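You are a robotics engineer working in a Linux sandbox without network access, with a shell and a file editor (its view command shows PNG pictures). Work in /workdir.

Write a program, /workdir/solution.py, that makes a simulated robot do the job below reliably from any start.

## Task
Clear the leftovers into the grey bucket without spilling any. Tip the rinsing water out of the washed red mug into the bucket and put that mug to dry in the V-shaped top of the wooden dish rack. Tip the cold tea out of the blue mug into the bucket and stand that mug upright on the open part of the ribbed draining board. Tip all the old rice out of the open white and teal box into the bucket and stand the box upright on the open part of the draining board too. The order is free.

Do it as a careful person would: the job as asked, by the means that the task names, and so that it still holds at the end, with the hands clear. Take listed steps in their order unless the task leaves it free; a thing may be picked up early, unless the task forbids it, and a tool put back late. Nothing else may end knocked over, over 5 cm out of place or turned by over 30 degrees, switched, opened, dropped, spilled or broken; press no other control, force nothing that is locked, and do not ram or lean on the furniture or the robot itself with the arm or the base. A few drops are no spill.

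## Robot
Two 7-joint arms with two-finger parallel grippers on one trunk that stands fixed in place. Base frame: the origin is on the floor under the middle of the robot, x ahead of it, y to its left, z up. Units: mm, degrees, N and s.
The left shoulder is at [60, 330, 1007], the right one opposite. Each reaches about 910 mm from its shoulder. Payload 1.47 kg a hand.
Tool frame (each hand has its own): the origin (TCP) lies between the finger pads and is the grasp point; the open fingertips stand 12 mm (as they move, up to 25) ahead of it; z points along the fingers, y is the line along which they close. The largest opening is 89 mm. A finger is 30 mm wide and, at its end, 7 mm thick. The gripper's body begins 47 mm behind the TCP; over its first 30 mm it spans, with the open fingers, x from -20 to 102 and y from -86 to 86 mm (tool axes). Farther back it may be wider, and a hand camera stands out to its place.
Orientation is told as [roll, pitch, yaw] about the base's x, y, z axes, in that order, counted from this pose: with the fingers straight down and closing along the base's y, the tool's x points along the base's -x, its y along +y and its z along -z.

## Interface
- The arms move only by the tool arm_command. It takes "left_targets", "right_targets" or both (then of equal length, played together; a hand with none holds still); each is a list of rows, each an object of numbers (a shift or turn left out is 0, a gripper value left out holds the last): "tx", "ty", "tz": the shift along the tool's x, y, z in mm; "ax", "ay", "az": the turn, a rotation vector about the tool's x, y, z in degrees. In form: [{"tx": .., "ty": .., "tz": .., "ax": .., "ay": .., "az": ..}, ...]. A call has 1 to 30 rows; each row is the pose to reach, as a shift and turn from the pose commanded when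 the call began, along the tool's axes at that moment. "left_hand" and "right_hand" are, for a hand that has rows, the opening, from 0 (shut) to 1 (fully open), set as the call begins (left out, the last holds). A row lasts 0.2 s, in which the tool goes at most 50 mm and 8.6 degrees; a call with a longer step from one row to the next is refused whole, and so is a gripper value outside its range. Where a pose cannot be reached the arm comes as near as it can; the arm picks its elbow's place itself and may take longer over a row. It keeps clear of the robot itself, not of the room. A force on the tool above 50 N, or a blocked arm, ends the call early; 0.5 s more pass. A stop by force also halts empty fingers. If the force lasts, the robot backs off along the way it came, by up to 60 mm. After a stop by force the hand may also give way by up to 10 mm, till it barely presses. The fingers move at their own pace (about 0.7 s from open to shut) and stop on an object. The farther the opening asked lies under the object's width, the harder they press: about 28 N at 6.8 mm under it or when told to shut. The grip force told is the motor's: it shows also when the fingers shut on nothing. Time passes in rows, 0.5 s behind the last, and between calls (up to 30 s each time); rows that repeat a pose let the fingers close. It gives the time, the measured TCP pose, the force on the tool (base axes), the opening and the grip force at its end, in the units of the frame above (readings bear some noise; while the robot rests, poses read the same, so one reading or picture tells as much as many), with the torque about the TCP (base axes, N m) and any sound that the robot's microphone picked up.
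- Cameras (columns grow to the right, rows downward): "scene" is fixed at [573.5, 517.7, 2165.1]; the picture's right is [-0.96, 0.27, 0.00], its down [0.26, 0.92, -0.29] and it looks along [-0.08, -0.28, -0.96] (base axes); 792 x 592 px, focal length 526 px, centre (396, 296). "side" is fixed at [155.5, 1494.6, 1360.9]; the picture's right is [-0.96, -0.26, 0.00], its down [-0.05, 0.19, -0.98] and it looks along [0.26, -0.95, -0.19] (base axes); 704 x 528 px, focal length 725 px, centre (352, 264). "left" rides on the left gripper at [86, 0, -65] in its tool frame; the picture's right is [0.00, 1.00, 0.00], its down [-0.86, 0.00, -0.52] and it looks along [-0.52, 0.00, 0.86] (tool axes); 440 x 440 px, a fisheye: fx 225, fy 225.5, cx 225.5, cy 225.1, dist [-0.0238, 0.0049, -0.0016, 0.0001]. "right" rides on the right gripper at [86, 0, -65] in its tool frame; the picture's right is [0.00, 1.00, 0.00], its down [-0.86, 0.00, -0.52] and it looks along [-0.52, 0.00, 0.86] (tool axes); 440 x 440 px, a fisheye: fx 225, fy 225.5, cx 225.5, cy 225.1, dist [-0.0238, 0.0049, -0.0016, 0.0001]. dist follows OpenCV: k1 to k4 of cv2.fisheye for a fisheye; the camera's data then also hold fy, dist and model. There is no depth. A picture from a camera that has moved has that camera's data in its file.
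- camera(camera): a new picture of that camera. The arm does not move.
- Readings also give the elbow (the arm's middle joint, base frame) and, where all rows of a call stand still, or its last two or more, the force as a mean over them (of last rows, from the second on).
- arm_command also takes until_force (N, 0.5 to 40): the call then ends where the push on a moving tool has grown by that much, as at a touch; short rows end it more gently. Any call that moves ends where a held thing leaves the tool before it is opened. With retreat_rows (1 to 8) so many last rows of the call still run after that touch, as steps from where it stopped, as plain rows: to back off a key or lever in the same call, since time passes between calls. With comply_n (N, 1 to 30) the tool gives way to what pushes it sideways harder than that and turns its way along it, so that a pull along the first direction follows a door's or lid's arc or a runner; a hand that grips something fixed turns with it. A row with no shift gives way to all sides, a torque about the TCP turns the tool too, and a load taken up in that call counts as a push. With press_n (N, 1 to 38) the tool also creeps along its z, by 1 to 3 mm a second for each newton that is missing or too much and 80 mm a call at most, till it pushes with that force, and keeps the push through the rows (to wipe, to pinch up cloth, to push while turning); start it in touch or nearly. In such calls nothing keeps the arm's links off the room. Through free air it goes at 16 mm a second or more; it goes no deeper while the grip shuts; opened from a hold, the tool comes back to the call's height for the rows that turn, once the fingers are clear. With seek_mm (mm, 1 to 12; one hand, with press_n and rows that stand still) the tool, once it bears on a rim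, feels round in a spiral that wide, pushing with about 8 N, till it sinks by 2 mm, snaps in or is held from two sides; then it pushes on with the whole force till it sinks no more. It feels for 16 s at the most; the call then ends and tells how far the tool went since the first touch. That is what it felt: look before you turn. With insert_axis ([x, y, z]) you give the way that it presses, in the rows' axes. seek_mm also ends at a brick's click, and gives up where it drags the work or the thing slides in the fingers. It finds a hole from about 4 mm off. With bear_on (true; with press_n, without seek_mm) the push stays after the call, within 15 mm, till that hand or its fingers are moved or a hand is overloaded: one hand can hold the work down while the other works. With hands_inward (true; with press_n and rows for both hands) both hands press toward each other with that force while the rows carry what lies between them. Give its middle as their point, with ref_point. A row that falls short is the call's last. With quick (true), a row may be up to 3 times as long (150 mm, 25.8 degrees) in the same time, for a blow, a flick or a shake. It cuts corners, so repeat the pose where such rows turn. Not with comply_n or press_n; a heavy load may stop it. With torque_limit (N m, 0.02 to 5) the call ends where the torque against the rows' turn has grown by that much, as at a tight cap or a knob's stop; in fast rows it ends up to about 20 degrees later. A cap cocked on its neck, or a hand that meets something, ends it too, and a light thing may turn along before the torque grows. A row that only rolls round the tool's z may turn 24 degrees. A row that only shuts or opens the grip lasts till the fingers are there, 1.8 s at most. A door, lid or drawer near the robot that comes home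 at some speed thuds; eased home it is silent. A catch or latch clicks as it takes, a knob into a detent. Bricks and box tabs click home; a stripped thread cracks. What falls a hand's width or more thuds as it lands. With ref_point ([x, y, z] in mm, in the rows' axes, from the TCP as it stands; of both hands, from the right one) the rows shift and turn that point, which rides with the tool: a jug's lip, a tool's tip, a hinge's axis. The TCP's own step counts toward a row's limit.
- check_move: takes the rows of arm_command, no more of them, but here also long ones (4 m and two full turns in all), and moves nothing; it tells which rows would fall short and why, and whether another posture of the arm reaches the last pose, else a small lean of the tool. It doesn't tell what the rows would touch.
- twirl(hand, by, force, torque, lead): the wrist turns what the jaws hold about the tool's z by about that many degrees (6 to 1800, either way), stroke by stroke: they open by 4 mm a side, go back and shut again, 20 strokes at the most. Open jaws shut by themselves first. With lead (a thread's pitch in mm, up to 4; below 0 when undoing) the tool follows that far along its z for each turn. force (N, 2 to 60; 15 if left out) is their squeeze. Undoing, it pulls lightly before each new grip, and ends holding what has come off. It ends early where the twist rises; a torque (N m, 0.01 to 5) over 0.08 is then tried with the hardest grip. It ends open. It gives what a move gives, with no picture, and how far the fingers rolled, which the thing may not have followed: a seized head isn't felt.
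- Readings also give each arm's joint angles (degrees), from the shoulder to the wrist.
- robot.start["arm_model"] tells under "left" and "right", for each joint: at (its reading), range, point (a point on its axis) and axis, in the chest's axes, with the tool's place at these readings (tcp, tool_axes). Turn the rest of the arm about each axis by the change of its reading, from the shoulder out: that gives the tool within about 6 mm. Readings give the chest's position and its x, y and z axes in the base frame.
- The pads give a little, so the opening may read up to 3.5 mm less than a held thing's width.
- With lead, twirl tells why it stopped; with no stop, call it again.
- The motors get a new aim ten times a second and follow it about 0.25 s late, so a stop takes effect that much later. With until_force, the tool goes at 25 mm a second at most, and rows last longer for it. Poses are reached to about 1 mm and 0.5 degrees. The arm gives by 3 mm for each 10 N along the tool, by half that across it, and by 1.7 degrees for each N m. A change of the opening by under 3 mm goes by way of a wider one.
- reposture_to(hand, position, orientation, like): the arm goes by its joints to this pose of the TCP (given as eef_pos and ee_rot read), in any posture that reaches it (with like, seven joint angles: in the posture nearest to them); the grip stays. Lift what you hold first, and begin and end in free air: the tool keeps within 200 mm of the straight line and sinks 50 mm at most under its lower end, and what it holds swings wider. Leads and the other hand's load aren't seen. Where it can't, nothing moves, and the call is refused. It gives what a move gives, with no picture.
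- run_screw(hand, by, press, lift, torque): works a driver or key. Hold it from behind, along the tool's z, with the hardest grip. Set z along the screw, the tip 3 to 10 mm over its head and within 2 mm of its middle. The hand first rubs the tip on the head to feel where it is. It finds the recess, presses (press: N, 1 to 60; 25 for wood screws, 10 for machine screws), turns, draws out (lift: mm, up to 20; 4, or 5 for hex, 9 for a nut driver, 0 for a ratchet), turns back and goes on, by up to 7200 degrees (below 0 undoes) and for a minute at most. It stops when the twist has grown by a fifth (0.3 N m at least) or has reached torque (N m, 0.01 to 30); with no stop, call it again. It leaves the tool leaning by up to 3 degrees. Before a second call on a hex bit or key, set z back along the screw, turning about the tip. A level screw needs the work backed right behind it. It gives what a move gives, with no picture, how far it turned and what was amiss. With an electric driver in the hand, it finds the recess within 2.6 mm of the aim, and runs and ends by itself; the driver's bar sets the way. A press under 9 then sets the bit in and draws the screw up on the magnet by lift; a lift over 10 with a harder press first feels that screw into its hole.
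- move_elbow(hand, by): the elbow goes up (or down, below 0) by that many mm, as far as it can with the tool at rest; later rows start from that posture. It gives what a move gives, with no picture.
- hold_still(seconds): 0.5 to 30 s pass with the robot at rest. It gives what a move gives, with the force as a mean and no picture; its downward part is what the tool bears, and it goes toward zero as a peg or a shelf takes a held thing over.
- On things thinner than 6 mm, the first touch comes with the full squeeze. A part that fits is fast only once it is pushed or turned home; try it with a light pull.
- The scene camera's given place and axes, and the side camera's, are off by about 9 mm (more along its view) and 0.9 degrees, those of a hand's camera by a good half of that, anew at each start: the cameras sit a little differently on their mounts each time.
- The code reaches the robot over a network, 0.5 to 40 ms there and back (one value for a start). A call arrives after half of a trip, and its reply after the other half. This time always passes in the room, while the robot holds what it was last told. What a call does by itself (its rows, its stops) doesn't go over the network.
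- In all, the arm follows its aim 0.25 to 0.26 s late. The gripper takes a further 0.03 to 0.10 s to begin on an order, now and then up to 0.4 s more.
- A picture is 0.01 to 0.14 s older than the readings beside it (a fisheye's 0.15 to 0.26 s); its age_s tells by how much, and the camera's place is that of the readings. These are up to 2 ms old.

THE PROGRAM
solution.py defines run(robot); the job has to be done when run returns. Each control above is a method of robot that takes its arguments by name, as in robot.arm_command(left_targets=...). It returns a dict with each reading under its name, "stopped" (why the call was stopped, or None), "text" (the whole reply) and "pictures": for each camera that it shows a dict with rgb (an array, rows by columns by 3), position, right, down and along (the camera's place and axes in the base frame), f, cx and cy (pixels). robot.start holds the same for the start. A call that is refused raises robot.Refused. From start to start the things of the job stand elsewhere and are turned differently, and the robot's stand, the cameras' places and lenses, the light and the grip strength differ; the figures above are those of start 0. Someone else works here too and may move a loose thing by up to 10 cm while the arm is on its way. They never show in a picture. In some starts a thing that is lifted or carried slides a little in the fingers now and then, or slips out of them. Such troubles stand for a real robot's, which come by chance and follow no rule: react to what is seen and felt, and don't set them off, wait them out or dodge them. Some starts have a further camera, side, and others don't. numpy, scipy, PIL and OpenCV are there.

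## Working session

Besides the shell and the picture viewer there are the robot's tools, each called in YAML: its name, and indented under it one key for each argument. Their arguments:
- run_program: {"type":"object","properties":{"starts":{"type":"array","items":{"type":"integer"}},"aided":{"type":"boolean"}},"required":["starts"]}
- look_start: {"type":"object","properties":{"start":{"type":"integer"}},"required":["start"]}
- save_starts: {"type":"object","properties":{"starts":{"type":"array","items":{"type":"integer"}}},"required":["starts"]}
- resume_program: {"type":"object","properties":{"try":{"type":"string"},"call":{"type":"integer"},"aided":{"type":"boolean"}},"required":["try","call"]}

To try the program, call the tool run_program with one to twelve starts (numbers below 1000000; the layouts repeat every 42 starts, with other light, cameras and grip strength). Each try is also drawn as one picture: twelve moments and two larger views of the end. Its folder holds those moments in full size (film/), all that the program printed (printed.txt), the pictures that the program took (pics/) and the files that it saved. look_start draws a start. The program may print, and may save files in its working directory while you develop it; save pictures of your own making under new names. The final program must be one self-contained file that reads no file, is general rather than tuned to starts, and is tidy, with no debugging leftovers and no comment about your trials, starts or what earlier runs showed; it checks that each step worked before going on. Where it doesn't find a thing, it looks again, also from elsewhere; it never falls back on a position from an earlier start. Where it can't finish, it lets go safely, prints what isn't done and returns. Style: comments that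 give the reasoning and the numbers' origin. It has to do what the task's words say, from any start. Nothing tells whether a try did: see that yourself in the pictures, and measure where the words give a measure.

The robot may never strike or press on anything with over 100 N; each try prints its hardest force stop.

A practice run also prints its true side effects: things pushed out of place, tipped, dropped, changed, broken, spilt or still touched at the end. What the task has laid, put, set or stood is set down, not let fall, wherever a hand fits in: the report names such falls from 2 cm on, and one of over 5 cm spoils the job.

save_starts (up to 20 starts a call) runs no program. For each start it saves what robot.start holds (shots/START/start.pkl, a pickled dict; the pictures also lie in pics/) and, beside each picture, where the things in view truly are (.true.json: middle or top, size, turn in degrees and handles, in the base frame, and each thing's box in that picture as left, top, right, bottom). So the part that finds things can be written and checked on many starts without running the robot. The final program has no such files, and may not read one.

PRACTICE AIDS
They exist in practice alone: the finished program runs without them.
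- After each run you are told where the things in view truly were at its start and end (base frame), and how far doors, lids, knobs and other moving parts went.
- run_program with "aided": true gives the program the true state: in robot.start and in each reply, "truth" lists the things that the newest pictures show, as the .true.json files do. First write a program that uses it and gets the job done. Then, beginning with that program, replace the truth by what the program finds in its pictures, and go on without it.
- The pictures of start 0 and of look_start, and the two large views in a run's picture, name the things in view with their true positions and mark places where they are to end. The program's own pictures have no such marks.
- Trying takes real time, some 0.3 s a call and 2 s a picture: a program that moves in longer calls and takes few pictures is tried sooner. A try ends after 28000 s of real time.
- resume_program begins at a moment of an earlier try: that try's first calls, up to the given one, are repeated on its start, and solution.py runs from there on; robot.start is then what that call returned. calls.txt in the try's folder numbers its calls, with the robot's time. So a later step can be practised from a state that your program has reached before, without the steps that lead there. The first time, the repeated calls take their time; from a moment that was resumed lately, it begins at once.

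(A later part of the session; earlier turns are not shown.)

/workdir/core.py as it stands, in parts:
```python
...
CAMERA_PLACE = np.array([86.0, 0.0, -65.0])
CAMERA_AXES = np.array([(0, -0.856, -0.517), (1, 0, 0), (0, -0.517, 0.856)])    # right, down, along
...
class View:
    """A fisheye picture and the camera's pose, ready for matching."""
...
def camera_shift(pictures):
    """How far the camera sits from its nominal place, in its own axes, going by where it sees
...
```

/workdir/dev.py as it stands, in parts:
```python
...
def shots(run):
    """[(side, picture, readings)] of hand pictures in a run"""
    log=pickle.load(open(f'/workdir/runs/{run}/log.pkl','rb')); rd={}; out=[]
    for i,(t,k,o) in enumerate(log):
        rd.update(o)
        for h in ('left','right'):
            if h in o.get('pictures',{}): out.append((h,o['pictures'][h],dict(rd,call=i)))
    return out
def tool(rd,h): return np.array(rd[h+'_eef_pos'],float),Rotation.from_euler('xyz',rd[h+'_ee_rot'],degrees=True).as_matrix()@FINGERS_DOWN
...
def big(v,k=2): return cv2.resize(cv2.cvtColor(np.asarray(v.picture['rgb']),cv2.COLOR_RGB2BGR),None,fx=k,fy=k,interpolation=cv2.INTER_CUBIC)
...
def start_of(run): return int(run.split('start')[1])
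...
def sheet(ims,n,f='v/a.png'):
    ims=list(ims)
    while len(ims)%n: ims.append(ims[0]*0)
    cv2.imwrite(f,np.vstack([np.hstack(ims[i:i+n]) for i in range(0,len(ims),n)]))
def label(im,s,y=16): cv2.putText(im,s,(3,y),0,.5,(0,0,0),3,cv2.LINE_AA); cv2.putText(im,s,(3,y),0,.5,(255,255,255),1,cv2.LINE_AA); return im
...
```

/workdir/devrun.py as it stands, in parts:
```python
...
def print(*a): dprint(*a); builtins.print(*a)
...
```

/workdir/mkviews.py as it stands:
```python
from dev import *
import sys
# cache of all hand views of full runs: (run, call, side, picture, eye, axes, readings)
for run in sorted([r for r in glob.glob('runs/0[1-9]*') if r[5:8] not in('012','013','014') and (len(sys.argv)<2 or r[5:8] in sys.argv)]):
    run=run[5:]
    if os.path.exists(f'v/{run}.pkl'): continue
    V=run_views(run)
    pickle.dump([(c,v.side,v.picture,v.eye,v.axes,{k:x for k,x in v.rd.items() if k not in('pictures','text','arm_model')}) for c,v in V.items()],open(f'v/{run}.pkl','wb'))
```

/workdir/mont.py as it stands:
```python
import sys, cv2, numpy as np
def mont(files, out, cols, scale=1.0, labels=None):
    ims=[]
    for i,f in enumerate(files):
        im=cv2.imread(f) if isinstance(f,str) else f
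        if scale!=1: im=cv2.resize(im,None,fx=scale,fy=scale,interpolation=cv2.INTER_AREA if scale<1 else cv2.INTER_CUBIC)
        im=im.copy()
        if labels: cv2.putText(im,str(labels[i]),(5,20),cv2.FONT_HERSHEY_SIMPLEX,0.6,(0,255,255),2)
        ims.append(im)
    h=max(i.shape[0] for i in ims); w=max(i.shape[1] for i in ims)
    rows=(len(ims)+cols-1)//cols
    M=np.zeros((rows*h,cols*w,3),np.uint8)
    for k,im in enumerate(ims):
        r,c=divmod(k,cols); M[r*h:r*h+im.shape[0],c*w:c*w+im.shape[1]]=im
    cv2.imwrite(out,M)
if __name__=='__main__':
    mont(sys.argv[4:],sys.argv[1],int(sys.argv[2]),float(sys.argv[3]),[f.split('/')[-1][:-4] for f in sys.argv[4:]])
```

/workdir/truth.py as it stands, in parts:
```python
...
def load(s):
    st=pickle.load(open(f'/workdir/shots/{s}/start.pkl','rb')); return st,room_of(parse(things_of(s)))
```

```bash
cd /workdir && cat src/e_act.py
```

```text
# --------------------------------------------------------------------------------------
# Driving an arm
# --------------------------------------------------------------------------------------

FINGERS_DOWN = np.diag([-1.0, 1.0, -1.0])     # the pose from which readings count their angles
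FULL_OPENING, PINCH_OPENING = 89.0, 32.0


class Stopped(Exception):
    """A move ended before its last row."""


class Hand:
    """One arm with its gripper and camera. Both hands share the latest readings."""

    def __init__(self, robot, side, readings):
        self.robot, self.side, self.readings = robot, side, readings
        self.arm = Arm(robot.start, side)
        self.camera_shift = np.zeros(3)
        self.trail = []       # the waypoints that it has gone through since it last hopped

    def read(self, name):
        return np.array(self.readings[f"{self.side}_{name}"], float)

    @property
    def q(self):
        return self.read("joint angles")

    @property
    def tcp(self):
        return self.read("eef_pos")

    @property
    def axes(self):
        return Rotation.from_euler("xyz", self.read("ee_rot"), degrees=True).as_matrix() @ FINGERS_DOWN

    @property
    def pose(self):
        """The measured pose, with its angles counted on from those of the last waypoint."""
        last, axes = self.trail[-1], self.axes
        lean = np.degrees(np.arccos(np.clip(-axes[2, 2], -1, 1)))
        heading = np.degrees(np.arctan2(axes[1, 2], axes[0, 2]))
        if lean < 5:
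            heading, lean = last[3], last[4]
        rest = tool_axes(np.r_[0, 0, 0, heading, lean, 0]).T @ axes
        angles = np.array([heading, lean, np.degrees(np.arctan2(rest[1, 0], rest[0, 0]))])
        return np.r_[self.tcp, last[3:] + wrap(angles - last[3:])]

    def call(self, control, **arguments):
        """Gives why the call was stopped, or None."""
        reply = getattr(self.robot, control)(**arguments)
        self.readings.update(reply)
        return reply["stopped"]

    def rows(self, poses, **options):
        """Plays the poses, one to a row. They are counted from the measured pose, so the
        arm's sag does not add up from call to call."""
        tcp, axes = self.tcp, self.axes
        shifts = (poses[:, :3] - tcp) @ axes
        turns = Rotation.from_matrix(axes.T @ tool_axes(poses)).as_rotvec(degrees=True)
        options[f"{self.side}_targets"] = [dict(zip(("tx", "ty", "tz", "ax", "ay", "az"), row.tolist()))
                                           for row in np.hstack([shifts, turns])]
        return self.call("arm_command", **options)

    def follow(self, waypoints, speed=170.0, rate=32.0, **options):
        """Goes through the waypoints, easing in and out of every leg so that nothing slops.
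        speed (mm/s) and rate (degrees/s) are the peaks, 1.5 times the means."""
        for end in waypoints:
            start = self.trail[-1]
            if np.allclose(start, end):
                continue
            seconds = 1.5 * max(np.linalg.norm(end[:3] - start[:3]) / speed, leg_turn(start, end) / rate)
            # A call has at most 30 rows of 0.2 s, and the last ones let the arm catch up.
            parts = int(seconds // 5.4) + 1
            t = np.linspace(0, 1, int(seconds / parts / 0.2) + 3)[1:]
            for part in range(parts):
                share = (part + np.r_[t * t * (3 - 2 * t), 1]) / parts
                why = self.rows(start + share[:30, None] * (end - start), **options)
                if why or np.linalg.norm(self.tcp - start[:3] - share[-1] * (end - start)[:3]) > 12:
                    self.trail.append(self.pose)
                    raise Stopped(why or "the arm has left its path")
            self.trail.append(end)

    def hop(self, goal):
        """Goes to a posture along the straight line in joint space, in stages so short that
        the arm has no other way to take. Gives False as soon as it leaves that line."""
        start, self.trail = self.q, []
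        stages = int(np.abs((goal - start) * (1, 1, 1, 1, 0.7, 0.7, 0.35)).max() // 20) + 1
        for share in np.arange(1, stages + 1) / stages:
            q = start + share * (goal - start)
            tcp, tool = self.arm.forward(q[None])[:2]
            angles = Rotation.from_matrix(tool[0] @ FINGERS_DOWN).as_euler("xyz", degrees=True)
            why = self.call("reposture_to", hand=self.side, position=tcp[0].tolist(),
                            orientation=angles.tolist(), like=q.tolist())
            if why:
                raise Stopped(why)
            if self.off(q) > 45:
                NOTE("off", self.off(q), self.q, q)
                return False
        return True

    def off(self, posture):
        """How far any part of the arm is from where it would be in that posture."""
        here, there = self.arm.balls(np.array([self.q, posture]))[0]
        return np.linalg.norm(here - there, axis=1).max()

    def grip(self, opening):
        """Five rows give the fingers time for their whole stroke."""
        self.call("arm_command", **{f"{self.side}_targets": [{}] * 5,
                                    f"{self.side}_hand": min(opening / FULL_OPENING, 1.0)})

    def touch_down(self, pose, doubt=30.0):
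        """Lowers the load till it stands. It may have slid in the fingers, so the search
        begins well over the planned height; 3 N are well above the noise of the force."""
        self.follow([raised(pose, doubt)], speed=100)
        for _ in range(int((doubt + 20) // 33) + 1):
            lower = np.array([raised(self.trail[-1], -1.5 * row) for row in range(1, 23)])
            why = self.rows(lower, until_force=3.0)
            self.trail.append(np.r_[self.tcp, pose[3:]])
            if why:
                return
        raise Stopped("there is nothing to set it on")

    def press_along(self, poses):
        """Goes through the poses while it bears down with 4 N. That makes up for their errors
        in height, and is a little more than it takes to swing a mug between the pads."""
        self.rows(poses, press_n=4.0, insert_axis=(-Z @ self.axes).tolist())
        self.trail.append(np.r_[self.tcp, poses[-1, 3:]])

    def look(self, of="room"):
        """A picture is up to 0.26 s old, so the arm rests first."""
        self.call("hold_still", seconds=0.6)
        picture = self.robot.camera(camera=self.side)["pictures"][self.side]
        axes = self.axes @ CAMERA_AXES
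        return View(picture, self.tcp + self.axes @ CAMERA_PLACE + axes @ self.camera_shift, axes, of)
```

```bash
cd /workdir && cat src/f_job.py
```

```text
# --------------------------------------------------------------------------------------
# The job
# --------------------------------------------------------------------------------------

# Postures in which the hands stay 300 mm over the worktop and between them see all of it.
# They rest close to their shoulders, out of each other's way.
REST = {"left": np.array([-35, -55, 0, 119, 0, 101, 0.0]),
        "right": np.array([10, -60, 0, 112, 0, 101, 0.0])}
SURVEY = [("left", (-45, -41, 0, 110, 0, 77, 0)), ("right", (38, -28, 0, 102, 0, 80, 0)),
          ("right", (22, -13, 0, 89, 0, 86, 0)), ("right", (8, -49, 0, 125, 0, 56, 0)),
          ("right", (-15, -45, 0, 108, 0, 64, 0)), ("right", REST["right"]),
          ("left", (25, -41, 0, 110, 0, 84, 0)), ("left", (-10, -28, 0, 102, 0, 74, 0)),
          ("left", REST["left"])]
MOST_TRIES = 9        # for each thing; a regrasp, or finding it moved, takes one
NUDGE = 130           # someone may move a thing by 100 mm, so it is sought somewhat farther off
# Ways to plan, by preference: the least margin, and how often the thing may have been moved before.
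WAYS = ((Planner.direct, 0.12, MOST_TRIES), (Planner.regrasp, 0.12, 3), (Planner.clear, 0.12, 1),
        (Planner.direct, 0.0, MOST_TRIES), (Planner.regrasp, 0.0, MOST_TRIES), (Planner.clear, 0.0, 5))
LIFTS = ("unseat", "lift", "hoist")


class Job:
    """The red mug stands on the right hand's side, the other two on the left hand's."""

    def __init__(self, robot):
        readings = dict(robot.start)
        self.robot, self.rng = robot, np.random.default_rng(0)
        self.hands = {side: Hand(robot, side, readings) for side in ("left", "right")}
        self.room = Room([Thing("red mug", "right", "red", is_mug=True, to_rack=True),
                          Thing("blue mug", "left", "blue", is_mug=True),
                          Thing("rice box", "left", "teal", is_mug=False)])

    def other(self, hand):
        return self.hands["left" if hand.side == "right" else "right"]

    def planner(self, hand, least_margin=0.0):
        """A planner for the hand that keeps clear of the other arm as it stands now."""
        other = self.other(hand)
        centres, radii = other.arm.balls(other.q[None])[:2]
        return Planner(hand.arm, self.room, (centres[0], radii), least_margin, self.rng)

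    def travel(self, hand, posture):
        """Tells whether the hand got there. The elbow may end higher than it was asked to."""
        route = [posture] if hand.off(posture) < 20 else self.planner(hand).route(hand.q, posture)
        if route is None:
            return False
        goal = hand.arm.forward(posture[None])[0]
        return all(hand.hop(via) for via in route) or np.linalg.norm(hand.tcp - goal) < 8

    def go(self, hand, posture):
        """Takes the empty hand to a posture. Where the arm strays, the rest of the way is planned
        anew; where that does not help, it goes by one of the high postures of the survey."""
        for detour in [None] * 3 + [np.array(q, float) for side, q in SURVEY if side == hand.side]:
            try:
                if detour is not None:
                    self.travel(hand, detour)
                if self.travel(hand, posture):
                    return
            except self.robot.Refused:
                continue
        raise Stopped("the arm has no free way")

    def rest(self, hand):
        if np.abs(hand.q - REST[hand.side]).max() > 10:
            self.go(hand, REST[hand.side])

    def survey(self):
        """Finds the sink, the bucket and the rack, which all planning needs, and then the
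        things. If one of the three is missed, the round is made again a little aside."""
        room, views = self.room, {"left": [], "right": []}
        for aside in (0, 8, -8):
            for side, posture in SURVEY:
                self.hands[side].hop(np.add(posture, (aside, 0, 0, 0, 0, aside / 2, 0)))
                views[side].append(self.hands[side].look())
            for side, hand in self.hands.items():
                change = camera_shift([view.picture for view in views[side]]) - hand.camera_shift
                hand.camera_shift += change
                for view in views[side]:
                    view.eye = view.eye + view.axes @ change
            every = views["left"] + views["right"]
            room.sink = find_sink(every)
            if room.sink:
                room.bucket = find_bucket(every, room.sink.outward(BASIN_MIDDLE), 110)
                room.rack = find_rack(views["right"], room.sink.outward(RACK_MIDDLE), 130)
            if room.sink and room.bucket and room.rack:
                for thing in room.things:
                    home = room.sink.outward([*thing.home[0], 0])
                    thing.place = find_thing(thing, views[thing.hand], home, 250)
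                return True
        return False

    def seek(self, hand, target, find):
        """Looks at the target from one place after another, till find gives something. A hand
        that has just been at work there has it in sight already."""
        views = []
        for count in range(3):
            if count or not hand.trail or np.linalg.norm(hand.tcp - target) > 2 * STANDOFF:
                posture = self.planner(hand, 0.3).viewpoint(target, hand.q, [view.eye for view in views])
                if posture is None:
                    break
                self.go(hand, posture)
            views.append(hand.look())
            found = find(views)
            if found:
                return found
        return None

    def locate(self, thing, near=None):
        """Looks for a thing where it should be, and then on all the surfaces it may be on."""
        surfaces = (BOARD_MIDDLE,) if thing.to_rack else (WORKTOP_MIDDLE, BOARD_MIDDLE)
        areas = [] if near is None else [(near, NUDGE)]
        areas += [(self.room.sink.outward([*middle, 0]), 220) for middle in surfaces]
        place = None
        for spot, half in areas:
            place = place or self.seek(self.hands[thing.hand], np.r_[spot[:2], COUNTER_Z + thing.height],
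                                       lambda views: find_thing(thing, views, spot, half))
        thing.place = place

    def plan(self, things):
        """The first of the things that can be done in one hold, else one that can be set down
        for a better hold. Narrow plans are taken only if there are no others."""
        for way, least_margin, most_moves in WAYS:
            for thing in (thing for thing in things if thing.moves < most_moves):
                hand = self.hands[thing.hand]
                plan = way(self.planner(hand, least_margin), thing, hand.q)
                if plan:
                    thing.moves += way is not Planner.direct
                    return thing, plan
        return things[0], None

    def holds(self, thing, plan):
        """By the squeeze and the opening; the pads give by up to 3.5 mm."""
        hand = self.hands[thing.hand]
        least, most = (1.2, 14) if pinches(plan.hold) else (thing.width - 9, thing.width + 5)
        return hand.read("grip_force") > 5 and least < hand.read("grip_width") < most

    def here(self, hand, plan):
        """One candidate: the hand as it is now."""
        return Candidates(hand.q[None], hand.trail[-1][None], plan.hold[None])

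    def take(self, thing, plan):
        """Takes the thing if it is still where it was seen; someone may have moved it."""
        hand, planned = self.hands[thing.hand], thing.place
        hand.trail = []
        self.go(hand, plan.posture)
        hand.trail = [plan.stages["take"][0]]
        seen = find_thing(thing, [hand.look()], planned.point, NUDGE)
        # Small errors are followed. Beyond these the plan's clearances would no longer hold.
        most_turn = 12 if thing.is_mug else 5
        if seen is None or seen.apart(planned) > 12 or abs(wrap(seen.yaw - planned.yaw)) > most_turn:
            print(f"The {thing.name} is not where it was.")
            thing.place, hand.trail = seen or planned, []
            self.locate(thing, thing.place.point)
            return False
        if hand.off(plan.posture) > 30 and not self.replan(thing, plan, tuple(plan.stages)):
            return False
        thing.place = seen
        if thing.is_mug:
            # A mug is round, so the hand need not follow a small turn.
            plan.hold[4] += wrap(seen.yaw - planned.yaw)
            seen = Place(seen.x, seen.y, planned.yaw)
        for stage in list(plan.stages)[:3]:
            plan.stages[stage] = carried_along(plan.stages[stage], planned, seen)
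        standoff, grasp = plan.stages.pop("take")
        if pinches(plan.hold):
            hand.grip(PINCH_OPENING)
        hand.follow([standoff], speed=60)
        hand.follow([grasp], speed=40, until_force=6.0)
        hand.grip(0)
        if not self.holds(thing, plan):
            raise Stopped("the fingers have not closed on it")
        hand.trail = [grasp]
        return True

    def replan(self, thing, plan, stages):
        """New waypoints for these stages, from where the hand is. Tells whether there are any."""
        hand = self.hands[thing.hand]
        new = self.planner(hand).choose(thing, self.here(hand, plan), stages)
        NOTE("replan", stages, new and new.merit)
        if new:
            plan.stages = new.stages
        return new is not None

    def plan_retreat(self, thing, plan):
        """The hold no longer allows the rest, so the thing is to be set down for a new one,
        by choice where it came from. A tilted thing is first righted over the bucket."""
        thing.better_places = np.vstack([(thing.place.x, thing.place.y, thing.place.yaw, -1.0),
                                         self.planner(self.hands[thing.hand]).open_places(thing)])
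        first = "right" if self.tilt(thing, plan) > 20 else "hoist"
        if not self.replan(thing, plan, (first, "shift", "stand")):
            raise Stopped("there is no way on in this hold")

    def check_hold(self, thing, plan):
        """Sees how the thing sits in the fingers now. Gives whether it has slid by more than
        the measure's error (4 mm, 4 degrees), and a view of what it leaves free."""
        hand = self.hands[thing.hand]
        if not self.holds(thing, plan):
            raise Stopped("it has slipped out")
        if pinches(plan.hold):
            return False, None
        view = hand.look("load")
        hold = measure_hold(thing, view, hand.tcp, hand.axes, plan.hold)
        slid = hold is not None and np.abs(hold - plan.hold).max() > 6
        if slid:
            print(f"The {thing.name} has moved in the fingers.")
            plan.hold = hold
        body = in_hand(thing.points * (1.1, 1.1, 1), plan.hold[None])[0]
        return slid, view.without(body @ hand.axes.T + hand.tcp)

    def tilt(self, thing, plan):
        """Of the held thing, from upright."""
        foot, top = in_hand(np.array([0 * Z, Z]), plan.hold[None])[0] @ self.hands[thing.hand].axes.T
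        return np.degrees(np.arccos(np.clip((top - foot)[2], -1, 1)))

    def drain(self, thing):
        """Holds the thing tilted till it is down to its own weight, and shakes it if it is not.
        A mean over 2.5 s is good to 0.08 N, so three times that is allowed."""
        hand, pose = self.hands[thing.hand], self.hands[thing.hand].trail[-1]
        for _ in range(4):
            hand.call("hold_still", seconds=2.5)
            NOTE("weight", -hand.read("mean force")[2])
            if -hand.read("mean force")[2] < thing.weight + 0.25:
                break
            hand.rows(np.array([raised(pose, 20), pose] * 3 + [pose]))
        else:
            print(f"Something seems to cling inside the {thing.name}.")
        thing.emptied = True

    def pass_stage(self, thing, plan, stage, path):
        """Plays a stage and looks. Gives whether the thing has slid, or the bucket or the rack
        below it has been moved, so that the plan no longer fits."""
        hand, room = self.hands[thing.hand], self.room
        hand.follow(path[1:], speed=100 if stage in LIFTS else 170, rate=20 if stage == "tip" else 32)
        NOTE("stage", stage)
        changed, view = self.check_hold(thing, plan)
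        if stage in LIFTS and plan.hold[3] > thing.highest_hold:
            raise Stopped("it hangs by its rim")
        if stage == "tip" and self.tilt(thing, plan) > thing.tilt - TILT_TO_SPARE:
            self.drain(thing)
        if stage == "to_bucket" and (bucket := track_bucket(view, room)):
            room.bucket, changed = bucket, True
        if stage == "to_rack" and (rack := track_rack(view, room.rack)):
            room.rack, changed = rack, True
        return changed

    def carry(self, thing, plan):
        """Takes the held thing through the stages. What no longer fits is planned anew."""
        for _ in range(24):
            stages = tuple(plan.stages)
            stage, path = stages[0], plan.stages.pop(stages[0])
            if stage == "stand":
                self.stand(thing, plan, path[1])
                return
            if stage == "lay":
                if self.lay(thing, plan, path):
                    return
                changed, stages = True, ("to_rack", "lay")
            else:
                changed = self.pass_stage(thing, plan, stage, path)
                if stage == "tip" and not thing.emptied:
                    changed = True
                elif stage not in ("to_bucket", "to_rack", "to_board", "shift"):
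                    stages = stages[1:]
            if changed and not self.replan(thing, plan, stages):
                self.plan_retreat(thing, plan)
        raise Stopped("it keeps sliding")

    def let_go(self, hand, opening):
        """The fingers open fully only once they are clear."""
        hand.grip(opening)
        hand.follow([backed_off(hand.trail[-1], STANDOFF)], speed=70)
        hand.grip(FULL_OPENING)

    def stand(self, thing, plan, pose, doubt=30.0):
        """Sets the thing down, lets go and draws the hand back along its fingers."""
        hand = self.hands[thing.hand]
        hand.touch_down(pose, doubt)
        NOTE("down", hand.tcp - pose[:3])
        foot = pose[:3] + level(pose[3]) * plan.hold[2]
        thing.place = Place(foot[0], foot[1], pose[3] + plan.hold[4])
        self.let_go(hand, PINCH_OPENING if pinches(plan.hold) else FULL_OPENING)

    def lay(self, thing, plan, path):
        """Lets the mug go in the V only if it lies level there, else lifts it out again."""
        hand, (over, touch, _, down, _) = self.hands[thing.hand], path
        # Swinging down brings the foot up to 55 mm lower.
        hand.touch_down(touch, max(down[2] + 60 - touch[2], 25))
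        NOTE("down", hand.tcp - touch[:3])
        slid = self.check_hold(thing, plan)[0]
        if not slid and self.tilt(thing, plan) < 80:
            arc = np.array([hinged(down, plan.hold, share) for share in np.linspace(1, 0, 28)])
            hand.press_along(arc + hand.trail[-1] - arc[0])
            NOTE("arc", hand.tcp - down[:3], hand.read("force"))
            self.check_hold(thing, plan)
        if self.tilt(thing, plan) < 78:
            hand.follow([np.r_[hand.tcp[:2], over[2:]]], speed=100)
            return False
        # In the V the fingers open only as far as they must, and clear of the slats.
        hand.follow([raised(hand.trail[-1], 3)])
        thing.place = None
        self.let_go(hand, thing.width + 6)
        return True

    def put_back(self, thing, plan):
        """The thing goes back the way it came, which is known to be free. If even that is
        barred, it is set down on whatever is under it."""
        hand = self.hands[thing.hand]
        foot, heading = thing.place.point, hand.trail[0][3]
        try:
            hand.follow(hand.trail[-2:0:-1])
        except Stopped:
            heading = hand.trail[-1][3]
            foot = np.r_[hand.tcp[:2], COUNTER_Z] + level(heading) * plan.hold[2]
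        # However the thing has swung, a hand that leans more would meet the worktop first.
        plan.hold[0] = min(plan.hold[0], 80)
        down = holding_pose(foot, [heading], plan.hold[None])[0]
        self.stand(thing, plan, down, doubt=max(hand.tcp[2] - down[2], 0))

    def withdraw(self, thing, plan):
        """Opens the fingers and draws them back, as far as there is room."""
        hand = self.hands[thing.hand]
        hand.grip(PINCH_OPENING if pinches(plan.hold) else FULL_OPENING)
        ways, (distance,) = self.here(hand, plan).branch(mesh([STANDOFF, 60, 30]))
        ways = self.planner(hand, -0.3).advance(ways, backed_off(ways.pose, distance[:, None]),
                                                skip=(thing.name, "rack"), low=True)
        hand.follow(ways.pose[:1], speed=70)
        hand.grip(FULL_OPENING)

    def recover(self, thing, plan):
        """After a stop the hand is got free, and the thing is sought where it was last. A mug
        that stands nowhere may be lying in the V already."""
        hand = self.hands[thing.hand]
        if hand.trail and self.holds(thing, plan):
            with contextlib.suppress(Stopped):
                self.put_back(thing, plan)
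                self.locate(thing, thing.place.point)
                return
        last = hand.tcp if hand.trail else thing.place.point
        if hand.trail:
            self.withdraw(thing, plan)
        self.locate(thing, last)
        if thing.to_rack and thing.emptied and thing.place is None:
            self.inspect(thing)

    def inspect(self, thing):
        """Sees whether the thing is where it is to end."""
        hand, room = self.hands[thing.hand], self.room
        if thing.to_rack and thing.place is None:
            seat = room.rack.outward([-60, *SEAT])
            lying = self.seek(hand, seat, lambda views: lies_in_rack(thing, views, room.rack))
            thing.done = thing.emptied and bool(lying)
            return
        self.locate(thing, thing.place.point)
        thing.done = False
        if thing.place and thing.emptied and not thing.to_rack:
            foot = room.sink.inward(thing.place.outward(thing.points[thing.points[:, 2] == 0]))
            thing.done = bool((np.abs(foot[:, :2] - BOARD_MIDDLE) < BOARD_HALF + 6).all())

    def attempt(self, things):
        """One hold of one of these things, from finding it to seeing how it has ended."""
        self.rest(self.other(self.hands[things[0].hand]))
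        for thing in things:
            if thing.place is None:
                thing.tries += 1
                self.locate(thing)
        things = [thing for thing in things if thing.place]
        if not things:
            return
        thing, plan = self.plan(things)
        thing.tries += 1
        if plan is None:
            print(f"No way to take the {thing.name} was found.")
            thing.tries += 2
            self.locate(thing, thing.place.point)
            return
        NOTE("plan", thing.name, plan.hold, plan.merit, list(plan.stages))
        try:
            if not self.take(thing, plan):
                return
            self.carry(thing, plan)
        except (Stopped, self.robot.Refused) as why:
            print(f"Stopped with the {thing.name}: {why}")
            self.recover(thing, plan)
        else:
            self.inspect(thing)

    def work(self):
        """The red mug goes first, as it stands on the board that the others need."""
        for side in ("right", "left"):
            while things := [thing for thing in self.room.things
                             if thing.hand == side and not thing.done and thing.tries < MOST_TRIES]:
                try:
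                    self.attempt(things)
                except (Stopped, self.robot.Refused) as why:
                    print(f"Stopped: {why}")
                    things[0].tries += 1
            self.rest(self.hands[side])


def run(robot):
    job = Job(robot)
    try:
        if job.survey():
            job.work()
        else:
            print("The sink, the bucket or the rack was not found.")
    except (Stopped, robot.Refused) as why:
        print(f"Stopped: {why}")
    for thing in job.room.things:
        state = "emptied but not in its place" if thing.emptied else "not emptied"
        print(f"The {thing.name} is {'emptied and in its place' if thing.done else state}.")
```

```bash
cd /workdir && cat dev.py z4.py truth.py sim.py two.sh devrun.py devsurvey.py build.py; ls runs runs/026* | head -80
```

```text
import pickle,glob,numpy as np,cv2
from truth import *
from mont import mont
np.set_printoptions(precision=1,suppress=True,linewidth=200)
def shots(run):
    """[(side, picture, readings)] of hand pictures in a run"""
    log=pickle.load(open(f'/workdir/runs/{run}/log.pkl','rb')); rd={}; out=[]
    for i,(t,k,o) in enumerate(log):
        rd.update(o)
        for h in ('left','right'):
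            if h in o.get('pictures',{}): out.append((h,o['pictures'][h],dict(rd,call=i)))
    return out
def tool(rd,h): return np.array(rd[h+'_eef_pos'],float),Rotation.from_euler('xyz',rd[h+'_ee_rot'],degrees=True).as_matrix()@FINGERS_DOWN
def cam_axes(p): return np.array([p[k] for k in ('right','down','along')],float).T
def views_of(run,base='tcp',ncal=None):
    S=shots(run); sh={}
    for h in ('left','right'):
        P=[p for k,p,rd in S if k==h and rd[h+'_grip_width']>87]
        sh[h]=camera_shift(P[:ncal])
    V=[]
    for h,p,rd in S:
        tcp,ax=tool(rd,h); A=cam_axes(p)
        v=View(p,(tcp+ax@CAMERA_PLACE if base=='tcp' else np.array(p['position']))+A@sh[h],A); v.side=h; v.rd=rd; V.append(v)
    return V,sh
def big(v,k=2): return cv2.resize(cv2.cvtColor(np.asarray(v.picture['rgb']),cv2.COLOR_RGB2BGR),None,fx=k,fy=k,interpolation=cv2.INTER_CUBIC)
def px(v,P,k=1):
    c=v.project(np.asarray(P,float)); return (np.stack([c.real,c.imag],-1)+0.5)*k-0.5
def line(im,v,P,col=(0,255,0),k=2,n=12):
    P=np.asarray(P,float); Q=np.concatenate([np.linspace(a,b,n) for a,b in zip(P[:-1],P[1:])])
    cv2.polylines(im,[np.round(px(v,Q,k)*16).astype(np.int32)],False,col,1,cv2.LINE_AA,4)
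def dots(im,v,P,col=(0,255,0),k=2,r=1):
    for u in px(v,P,k): cv2.circle(im,tuple(np.round(u*16).astype(int).tolist()),r*16,col,-1,cv2.LINE_AA,4)
def crop(im,v,P,k,half):
    u=px(v,P,k); return cv2.getRectSubPix(im,(2*half,2*half),(float(u[0]),float(u[1])))
def show(v,shape,axes,origin,k=2,im=None):
    im=big(v,k) if im is None else im
    for p in shape:
        P=p.points@axes.T+origin
        if p.normals is not None: P=P[((v.eye-P)*(p.normals@axes.T)).sum(1)>0]
        if len(P): dots(im,v,P,(0,255,0) if not p.colour else (0,255,255) if p.sign>0 else (255,0,255),k)
    return im
RUNS=[r[5:] for r in sorted(glob.glob('runs/009*'))]
def start_of(run): return int(run.split('start')[1])
import os
def all_views(extra=True):
    """[(start, room, [(picture, eye, axes, side)])], cached"""
    if not os.path.exists('v/views.pkl'):
        D=[]
        for run in RUNS:
            V,sh=views_of(run); D.append((start_of(run),[(v.picture,v.eye,v.axes,v.side) for v in V]))
        pickle.dump(D,open('v/views.pkl','wb'))
    for s,L in pickle.load(open('v/views.pkl','rb')):
        V=[]
        for p,e,a,h in L: v=View(p,e,a); v.side=h; V.append(v)
        yield s,load(s)[1],V
def run_views(run):
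    """{call: view} of a full run, calibrated from its survey"""
    S=shots(run)[2:]; sh={h:camera_shift([p for k,p,rd in S[:8] if k==h]) for h in ('left','right')}; V={}
    for h,p,rd in S:
        tcp,ax=tool(rd,h); A=ax@CAMERA_AXES; v=View(p,tcp+ax@CAMERA_PLACE+A@sh[h],A); v.side=h; v.rd=rd; V[rd['call']]=v
    return V
def cmap(v):
    m=colour_maps(np.asarray(v.picture['rgb'])); C=np.array([(0,0,255),(255,0,0),(200,255,0),(0,140,200),(200,200,200),(60,0,60)])
    return np.clip(m@C,0,255).astype(np.uint8)
def cached(run,want=None):
    """{call: view} from the cache made by mkviews.py; want(call,side,eye,axes,rd) filters"""
    V={}
    for c,h,p,e,a,rd in pickle.load(open(f'/workdir/v/{run}.pkl','rb')):
        if want is None or want(c,h,e,a,rd): v=View(p,e,a); v.side=h; v.rd=rd; v.run=run; v.call=c; V[c]=v
    return V
FULL=[r[2:-4] for r in sorted(glob.glob('v/01*.pkl'))]
def sheet(ims,n,f='v/a.png'):
    ims=list(ims)
    while len(ims)%n: ims.append(ims[0]*0)
    cv2.imwrite(f,np.vstack([np.hstack(ims[i:i+n]) for i in range(0,len(ims),n)]))
def label(im,s,y=16): cv2.putText(im,s,(3,y),0,.5,(0,0,0),3,cv2.LINE_AA); cv2.putText(im,s,(3,y),0,.5,(255,255,255),1,cv2.LINE_AA); return im
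from scipy.optimize import least_squares
def tri(obs,x0):
    """obs: [(view, pixel x, pixel y)] in native pixels"""
    def f(x): return np.concatenate([px(v,np.array(x))-(a,b) for v,a,b in obs])
    r=least_squares(f,np.array(x0,float),diff_step=1e-3); return r.x,r.fun
def rays(v,step=2):
    r,c=np.mgrid[0:440:step,0:440:step]; p=v.picture; u=np.stack([(c-p['cx'])/p['f'],(r-p['cy'])/p['fy']],-1).reshape(-1,1,2)
    td=np.linalg.norm(u,axis=-1)[:,0]; th=td.copy(); k=p['dist']
    for _ in range(6): th=td/(1+k[0]*th**2+k[1]*th**4+k[2]*th**6+k[3]*th**8)
    d=np.column_stack([u[:,0]/np.maximum(td,1e-9)[:,None]*np.sin(th)[:,None],np.cos(th)])
    return d@v.axes.T,r.shape
def march(v,f,k=2):
    d,sh=rays(v); t=np.full(len(d),40.)
    for _ in range(60): t=np.minimum(t+np.maximum(f(v.eye+t[:,None]*d),0),2000)
    t=cv2.resize(t.reshape(sh).astype(np.float32),None,fx=2*k,fy=2*k,interpolation=cv2.INTER_NEAREST)
    e=(cv2.dilate(t,np.ones((2,2)))-cv2.erode(t,np.ones((2,2))))>t*0.06
    im=big(v,k); im[e]=(0,255,0); return im
# survey views of right hand for runs; cache v/sv.pkl
from dev import *
import json
def from_pics(run):
    out=[]
    for f in sorted(glob.glob(f'runs/{run}/pics/*_right.json'))[1:5]:
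        p=json.load(open(f)); p['rgb']=cv2.imread(f[:-4]+'png')[:,:,::-1].copy(); out.append(p)
    sh=camera_shift(out); return [(p,np.array(p['position'])+cam_axes(p)@sh,cam_axes(p)) for p in out]
def from_log(run):
    S=[s for s in shots(run)[2:10] if s[0]=='right']; sh=camera_shift([s[1] for s in S]); out=[]
    for h,p,rd in S: tcp,ax=tool(rd,h); A=ax@CAMERA_AXES; out.append((p,tcp+ax@CAMERA_PLACE+A@sh,A))
    return out
if __name__=='__main__':
    D={}
    for r in sorted(glob.glob('runs/02[0234]*')): run=r[5:]; D[run]=(from_pics if run[:3]=='024' else from_log)(run)
    pickle.dump(D,open('v/sv.pkl','wb'))
import pickle,json,glob,numpy as np
from core import *
def things_of(s):
    seen={}
    for f in glob.glob(f'/workdir/shots/{s}/pics/*.true.json'):
        for t in json.load(open(f))['things']: seen[(t['name'],tuple(t.get('centre',t.get('top'))))]=t
    return list(seen.values())
def parse(T):
    D={}
    for t in T:
        n=t['name']
        if n=='mug':
            c=np.array(t['centre'])-19*level(t['yaw']); D['red mug' if c[1]<100 else 'blue mug']=Place(c[0],c[1],t['yaw'],t['foot_top_z'][0])
        if n=='fragrant rice box': D['rice box']=Place(*t['centre'][:2],t['yaw'])
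        if n=='bucket': D['bucket']=Place(*t['centre'][:2])
        if n=='dish rack' and 'top' in t: D['rack']=Place(*t['top'][:2],t['yaw']+90-1.7)
        if n=='draining board': D['sink']=Place(t['top'][0]-243,t['top'][1]+575)
        if n=='tap spout': D['sink']=Place(t['centre'][0]-714+302,t['centre'][1]+10+410)
    return D
def room_of(D):
    things=[Thing('red mug','right','red',True,True),Thing('rice box','left','teal',False),Thing('blue mug','left','blue',True)]
    room=Room(things); room.sink,room.bucket,room.rack=D['sink'],D['bucket'],D['rack']
    for t in things: t.place=D[t.name]
    return room
def load(s):
    st=pickle.load(open(f'/workdir/shots/{s}/start.pkl','rb')); return st,room_of(parse(things_of(s)))
# sim.py SEEDS : Job.plan loop offline on mixed layouts with measuring noise (seed<32: that layout itself)
import sys,time
from truth import *
np.set_printoptions(precision=0,suppress=True,linewidth=200)
ROOMS=[load(s)[1] for s in range(32)]; ST=load(5)[0]
def rel(room,p,K): return Place(p.x-room.sink.x+K.x,p.y-room.sink.y+K.y,p.yaw)
def layout(seed):
    rng=np.random.default_rng(seed); seed%=1000
    while True:
        a,b,c,d,e=[ROOMS[seed]]*5 if seed<32 else [ROOMS[i] for i in rng.integers(32,size=5)]
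        K=a.sink if seed<32 else Place(rng.choice([252,302,352]),rng.choice([360,410,460]))
        class R: start=ST
        J=Job(R); room=J.room; room.sink=K; room.bucket=rel(b,b.bucket,K); room.rack=rel(c,c.rack,K); red,blue,box=room.things
        red.place=rel(d,d.things[0].place,K); box.place=rel(e,e.things[1].place,K); blue.place=rel(e,e.things[2].place,K)
        if seed>=32: red.place.yaw=rng.uniform(-180,180)
        if seed<32 or room.distance(red.place.outward(red.points),('red mug',)).min()>8: break
    for p in (room.sink,room.bucket,room.rack,red.place,blue.place,box.place): p.x+=rng.normal()*4; p.y+=rng.normal()*4
    for h in REST: J.hands[h].readings[h+'_joint angles']=REST[h]
    return J,rng
def play(seed):
    J,rng=layout(seed); room=J.room; out=f'{seed:3d} K{room.sink.point[:2]}'; t0=time.time()
    for side in('right','left'):
        while things:=[t for t in room.things if t.hand==side and not t.done and t.tries<MOST_TRIES]:
            t,p=J.plan(things); t.tries+=1
            if p is None: out+=f' | FAIL {t.name}'; t.tries=99; continue
            if 'stand' in p.stages:
                d=p.stages['stand'][1]; f=d[:3]+level(d[3])*p.hold[2]+rng.normal(size=3)*3; t.place=Place(f[0],f[1],d[3]+p.hold[4]+rng.normal()*2)
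            else: t.place=None
            if 'shift' in p.stages: out+=f' | re-{t.name[:3]} {p.merit:.2f}'+('p' if pinches(p.hold) else '')
            else: t.done=t.emptied=True; out+=f' | {t.name[:3]} {p.merit:.2f}'
        if side=='right': room.things[0].place=None; room.things[0].done or (out:=out+' FAIL'); room.things[0].done=True
    print(out,'' if all(t.done for t in room.things) else 'FAIL',f'{time.time()-t0:.0f}s',flush=True)
if __name__=='__main__':
    for s in map(int,sys.argv[1:]): play(s)
export OMP_NUM_THREADS=1 OPENBLAS_NUM_THREADS=1
python3 sim.py $(seq $1 2 $2) > o1.txt 2>&1 &
python3 sim.py $(seq $(($1+1)) 2 $2) > o2.txt 2>&1; wait; sort -n o1.txt o2.txt > $3

import pickle,traceback
np.set_printoptions(precision=1,suppress=True,linewidth=220)
import builtins
_f=[]
def dprint(*a):
    if not _f: _f.append(open('dev.txt','w'))
    builtins.print(*a,file=_f[0],flush=True)
def print(*a): dprint(*a); builtins.print(*a)
class Logged:
    def __init__(s,robot): s._r=robot; s.start=robot.start; s.Refused=robot.Refused; s.log=[('start',None,robot.start)]; s.T={}; s.rd=dict(robot.start); s.see(robot.start)
    def see(s,o):
        used=[]
        for t in sorted(o.get('truth',[]),key=lambda t:min([np.linalg.norm(np.array(t.get('centre',[0,0,0]))-v[0]) for v in s.T.values()] or [0])):
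            n=t['name']; c=np.array(t.get('centre',t.get('top',[0,0,0])))
            if n=='mug':
                n='red' if c[1]<100 and 'red' not in s.T else 'blue' if c[1]>100 and 'blue' not in s.T else min([k for k in ('red','blue') if k in s.T and k not in used] or ['red'],key=lambda k:np.linalg.norm(s.T[k][0]-c)); used.append(n)
            elif n not in('fragrant rice box','bucket','dish rack') or (n=='dish rack' and 'top' not in t): continue
            if n in s.T:
                c0,y0,t0=s.T[n]; held=any(s.rd[h+'_grip_force']>5 and np.linalg.norm(np.array(s.rd[h+'_eef_pos'])-c)<130 for h in('left','right'))
                if not held and (np.linalg.norm(c-c0)>3 or abs(wrap(t.get('yaw',0)-y0))>4): dprint('  [moved]',len(s.log)-1,n,c0,y0,t0,'->',c,t.get('yaw'),t.get('tilt'),'L',s.rd['left_eef_pos'],'R',s.rd['right_eef_pos'])
            s.T[n]=(c,t.get('yaw',0),t.get('tilt'))
    def __getattr__(s,n):
        def f(**k):
            try: o=getattr(s._r,n)(**k)
            except s._r.Refused as e: print('REFUSED',n,e); raise
            s.log.append((n,k,o)); s.rd.update(o); s.see(o)
            if o.get('stopped') and 'as much as was asked' not in o['stopped']: dprint('  [stopped]',len(s.log)-1,n,o['stopped'])
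            for l in o.get('text','').split('\n'):
                if 'sound' in l.lower() or 'heard' in l.lower() or 'microphone' in l.lower(): dprint('  [sound]',len(s.log)-1,l)
            return o
        return f
_run=run
def run(robot):
    global NOTE
    robot=Logged(robot)
    def NOTE(*a):
        dprint(len(robot.log)-1,f"t{robot.rd['time_s']:.0f}",*[f'({x.x:.1f},{x.y:.1f},{x.yaw:.1f})' if isinstance(x,Place) else f'{x:.2f}' if isinstance(x,(float,np.floating)) else x for x in a],*([robot.rd['left_grip_width'],robot.rd['right_grip_width']] if a[0] in('stage','down') else []))
    try: _run(robot)
    except Exception: print(traceback.format_exc())
    finally: pickle.dump(robot.log,open('log.pkl','wb'))
def _run(robot):
    job=Job(robot._r if 0 else robot)
    for side,posture in SURVEY:
        job.hands[side].hop(np.array(posture,float)); job.hands[side].look()
import sys,glob,re
parts=[open(f).read() for f in sorted(glob.glob('/workdir/src/[a-f]_*.py'))]
src=''.join(parts)
open('/workdir/core.py','w').write(src)
if len(sys.argv)>1:
    if sys.argv[1]=='final':
        src=src.replace('\nNOTE = lambda *a: None\n','')
        src=re.sub(r'(?m)^ *NOTE\(.*\)\n','',src); assert 'NOTE' not in src
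    else: src+=''.join(open(f).read() for f in sys.argv[1:])
    compile(src,'solution.py','exec'); open('/workdir/solution.py','w').write(src)
runs:
003_start10
004_start10
005_start19
006_start19
007_start19
008_start19
009_start0
009_start11
009_start12
009_start17
009_start28
009_start5
009_start7
009_start8
010_start1
010_start2
010_start3
011_start0
011_start10
011_start11
011_start12
011_start4
011_start5
011_start6
011_start7
011_start8
011_start9
012_start0
013_start0
013_start5
014_start0
014_start5
015_start11
015_start13
015_start14
015_start7
016_start11
016_start14
016_start7
017_start16
018_start15
018_start17
018_start18
018_start19
018_start20
018_start21
018_start22
018_start23
018_start24
018_start25
019_start0
019_start16
019_start26
019_start27
019_start28
019_start29
019_start30
019_start31
019_start8
019_start9
020_start100806
020_start1051
020_start12645
020_start210010
020_start32638
020_start378012
020_start4748
020_start630013
020_start63005
020_start924011
021_start43
021_start51
021_start58
021_start61
021_start66
022_start126028
022_start168020
022_start16807
022_start252018
```

```bash
cd /workdir && python3 build.py && cat > z5.py <<'E'
# right survey views of run 026 -> v/sv26.pkl, with truth
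from dev import *
def from_log9(run):
    S=[s for s in shots(run)[2:11] if s[0]=='right']; sh=camera_shift([s[1] for s in S]); out=[]
    for h,p,rd in S: tcp,ax=tool(rd,h); A=ax@CAMERA_AXES; out.append((p,tcp+ax@CAMERA_PLACE+A@sh,A))
    return out
if __name__=='__main__':
    D={}
    for r in sorted(glob.glob('runs/026*')): run=r[5:]; D[run]=from_log9(run); print(run,len(D[run]),load(start_of(run)%42)[1].rack,load(start_of(run)%42)[1].sink)
    pickle.dump(D,open('v/sv26.pkl','wb'))
    ims=[]
    for run in ('026_start74','026_start79','026_start78'):
        for p,e,a in D[run][1:]: ims.append(label(big(View(p,e,a),1),run))
    sheet(ims,4)
E
python3 z5.py
```

```text
026_start116 5 Place(x=674.0, y=-379.0, yaw=182.3, z=904.0) Place(x=352.0, y=460.0, yaw=0.0, z=904.0)
026_start121 5 Place(x=619.0, y=-421.0, yaw=179.3, z=904.0) Place(x=302.0, y=410.0, yaw=0.0, z=904.0)
026_start63 5 Place(x=613.0, y=-377.0, yaw=18.3, z=904.0) Place(x=302.0, y=460.0, yaw=0.0, z=904.0)
026_start74 5 Place(x=674.0, y=-379.0, yaw=182.3, z=904.0) Place(x=352.0, y=460.0, yaw=0.0, z=904.0)
026_start78 5 Place(x=566.0, y=-463.0, yaw=-11.7, z=904.0) Place(x=352.0, y=360.0, yaw=0.0, z=904.0)
026_start79 5 Place(x=619.0, y=-421.0, yaw=179.3, z=904.0) Place(x=302.0, y=410.0, yaw=0.0, z=904.0)
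026_start81 5 Place(x=525.0, y=-469.0, yaw=0.30000000000000004, z=904.0) Place(x=352.0, y=410.0, yaw=0.0, z=904.0)
```

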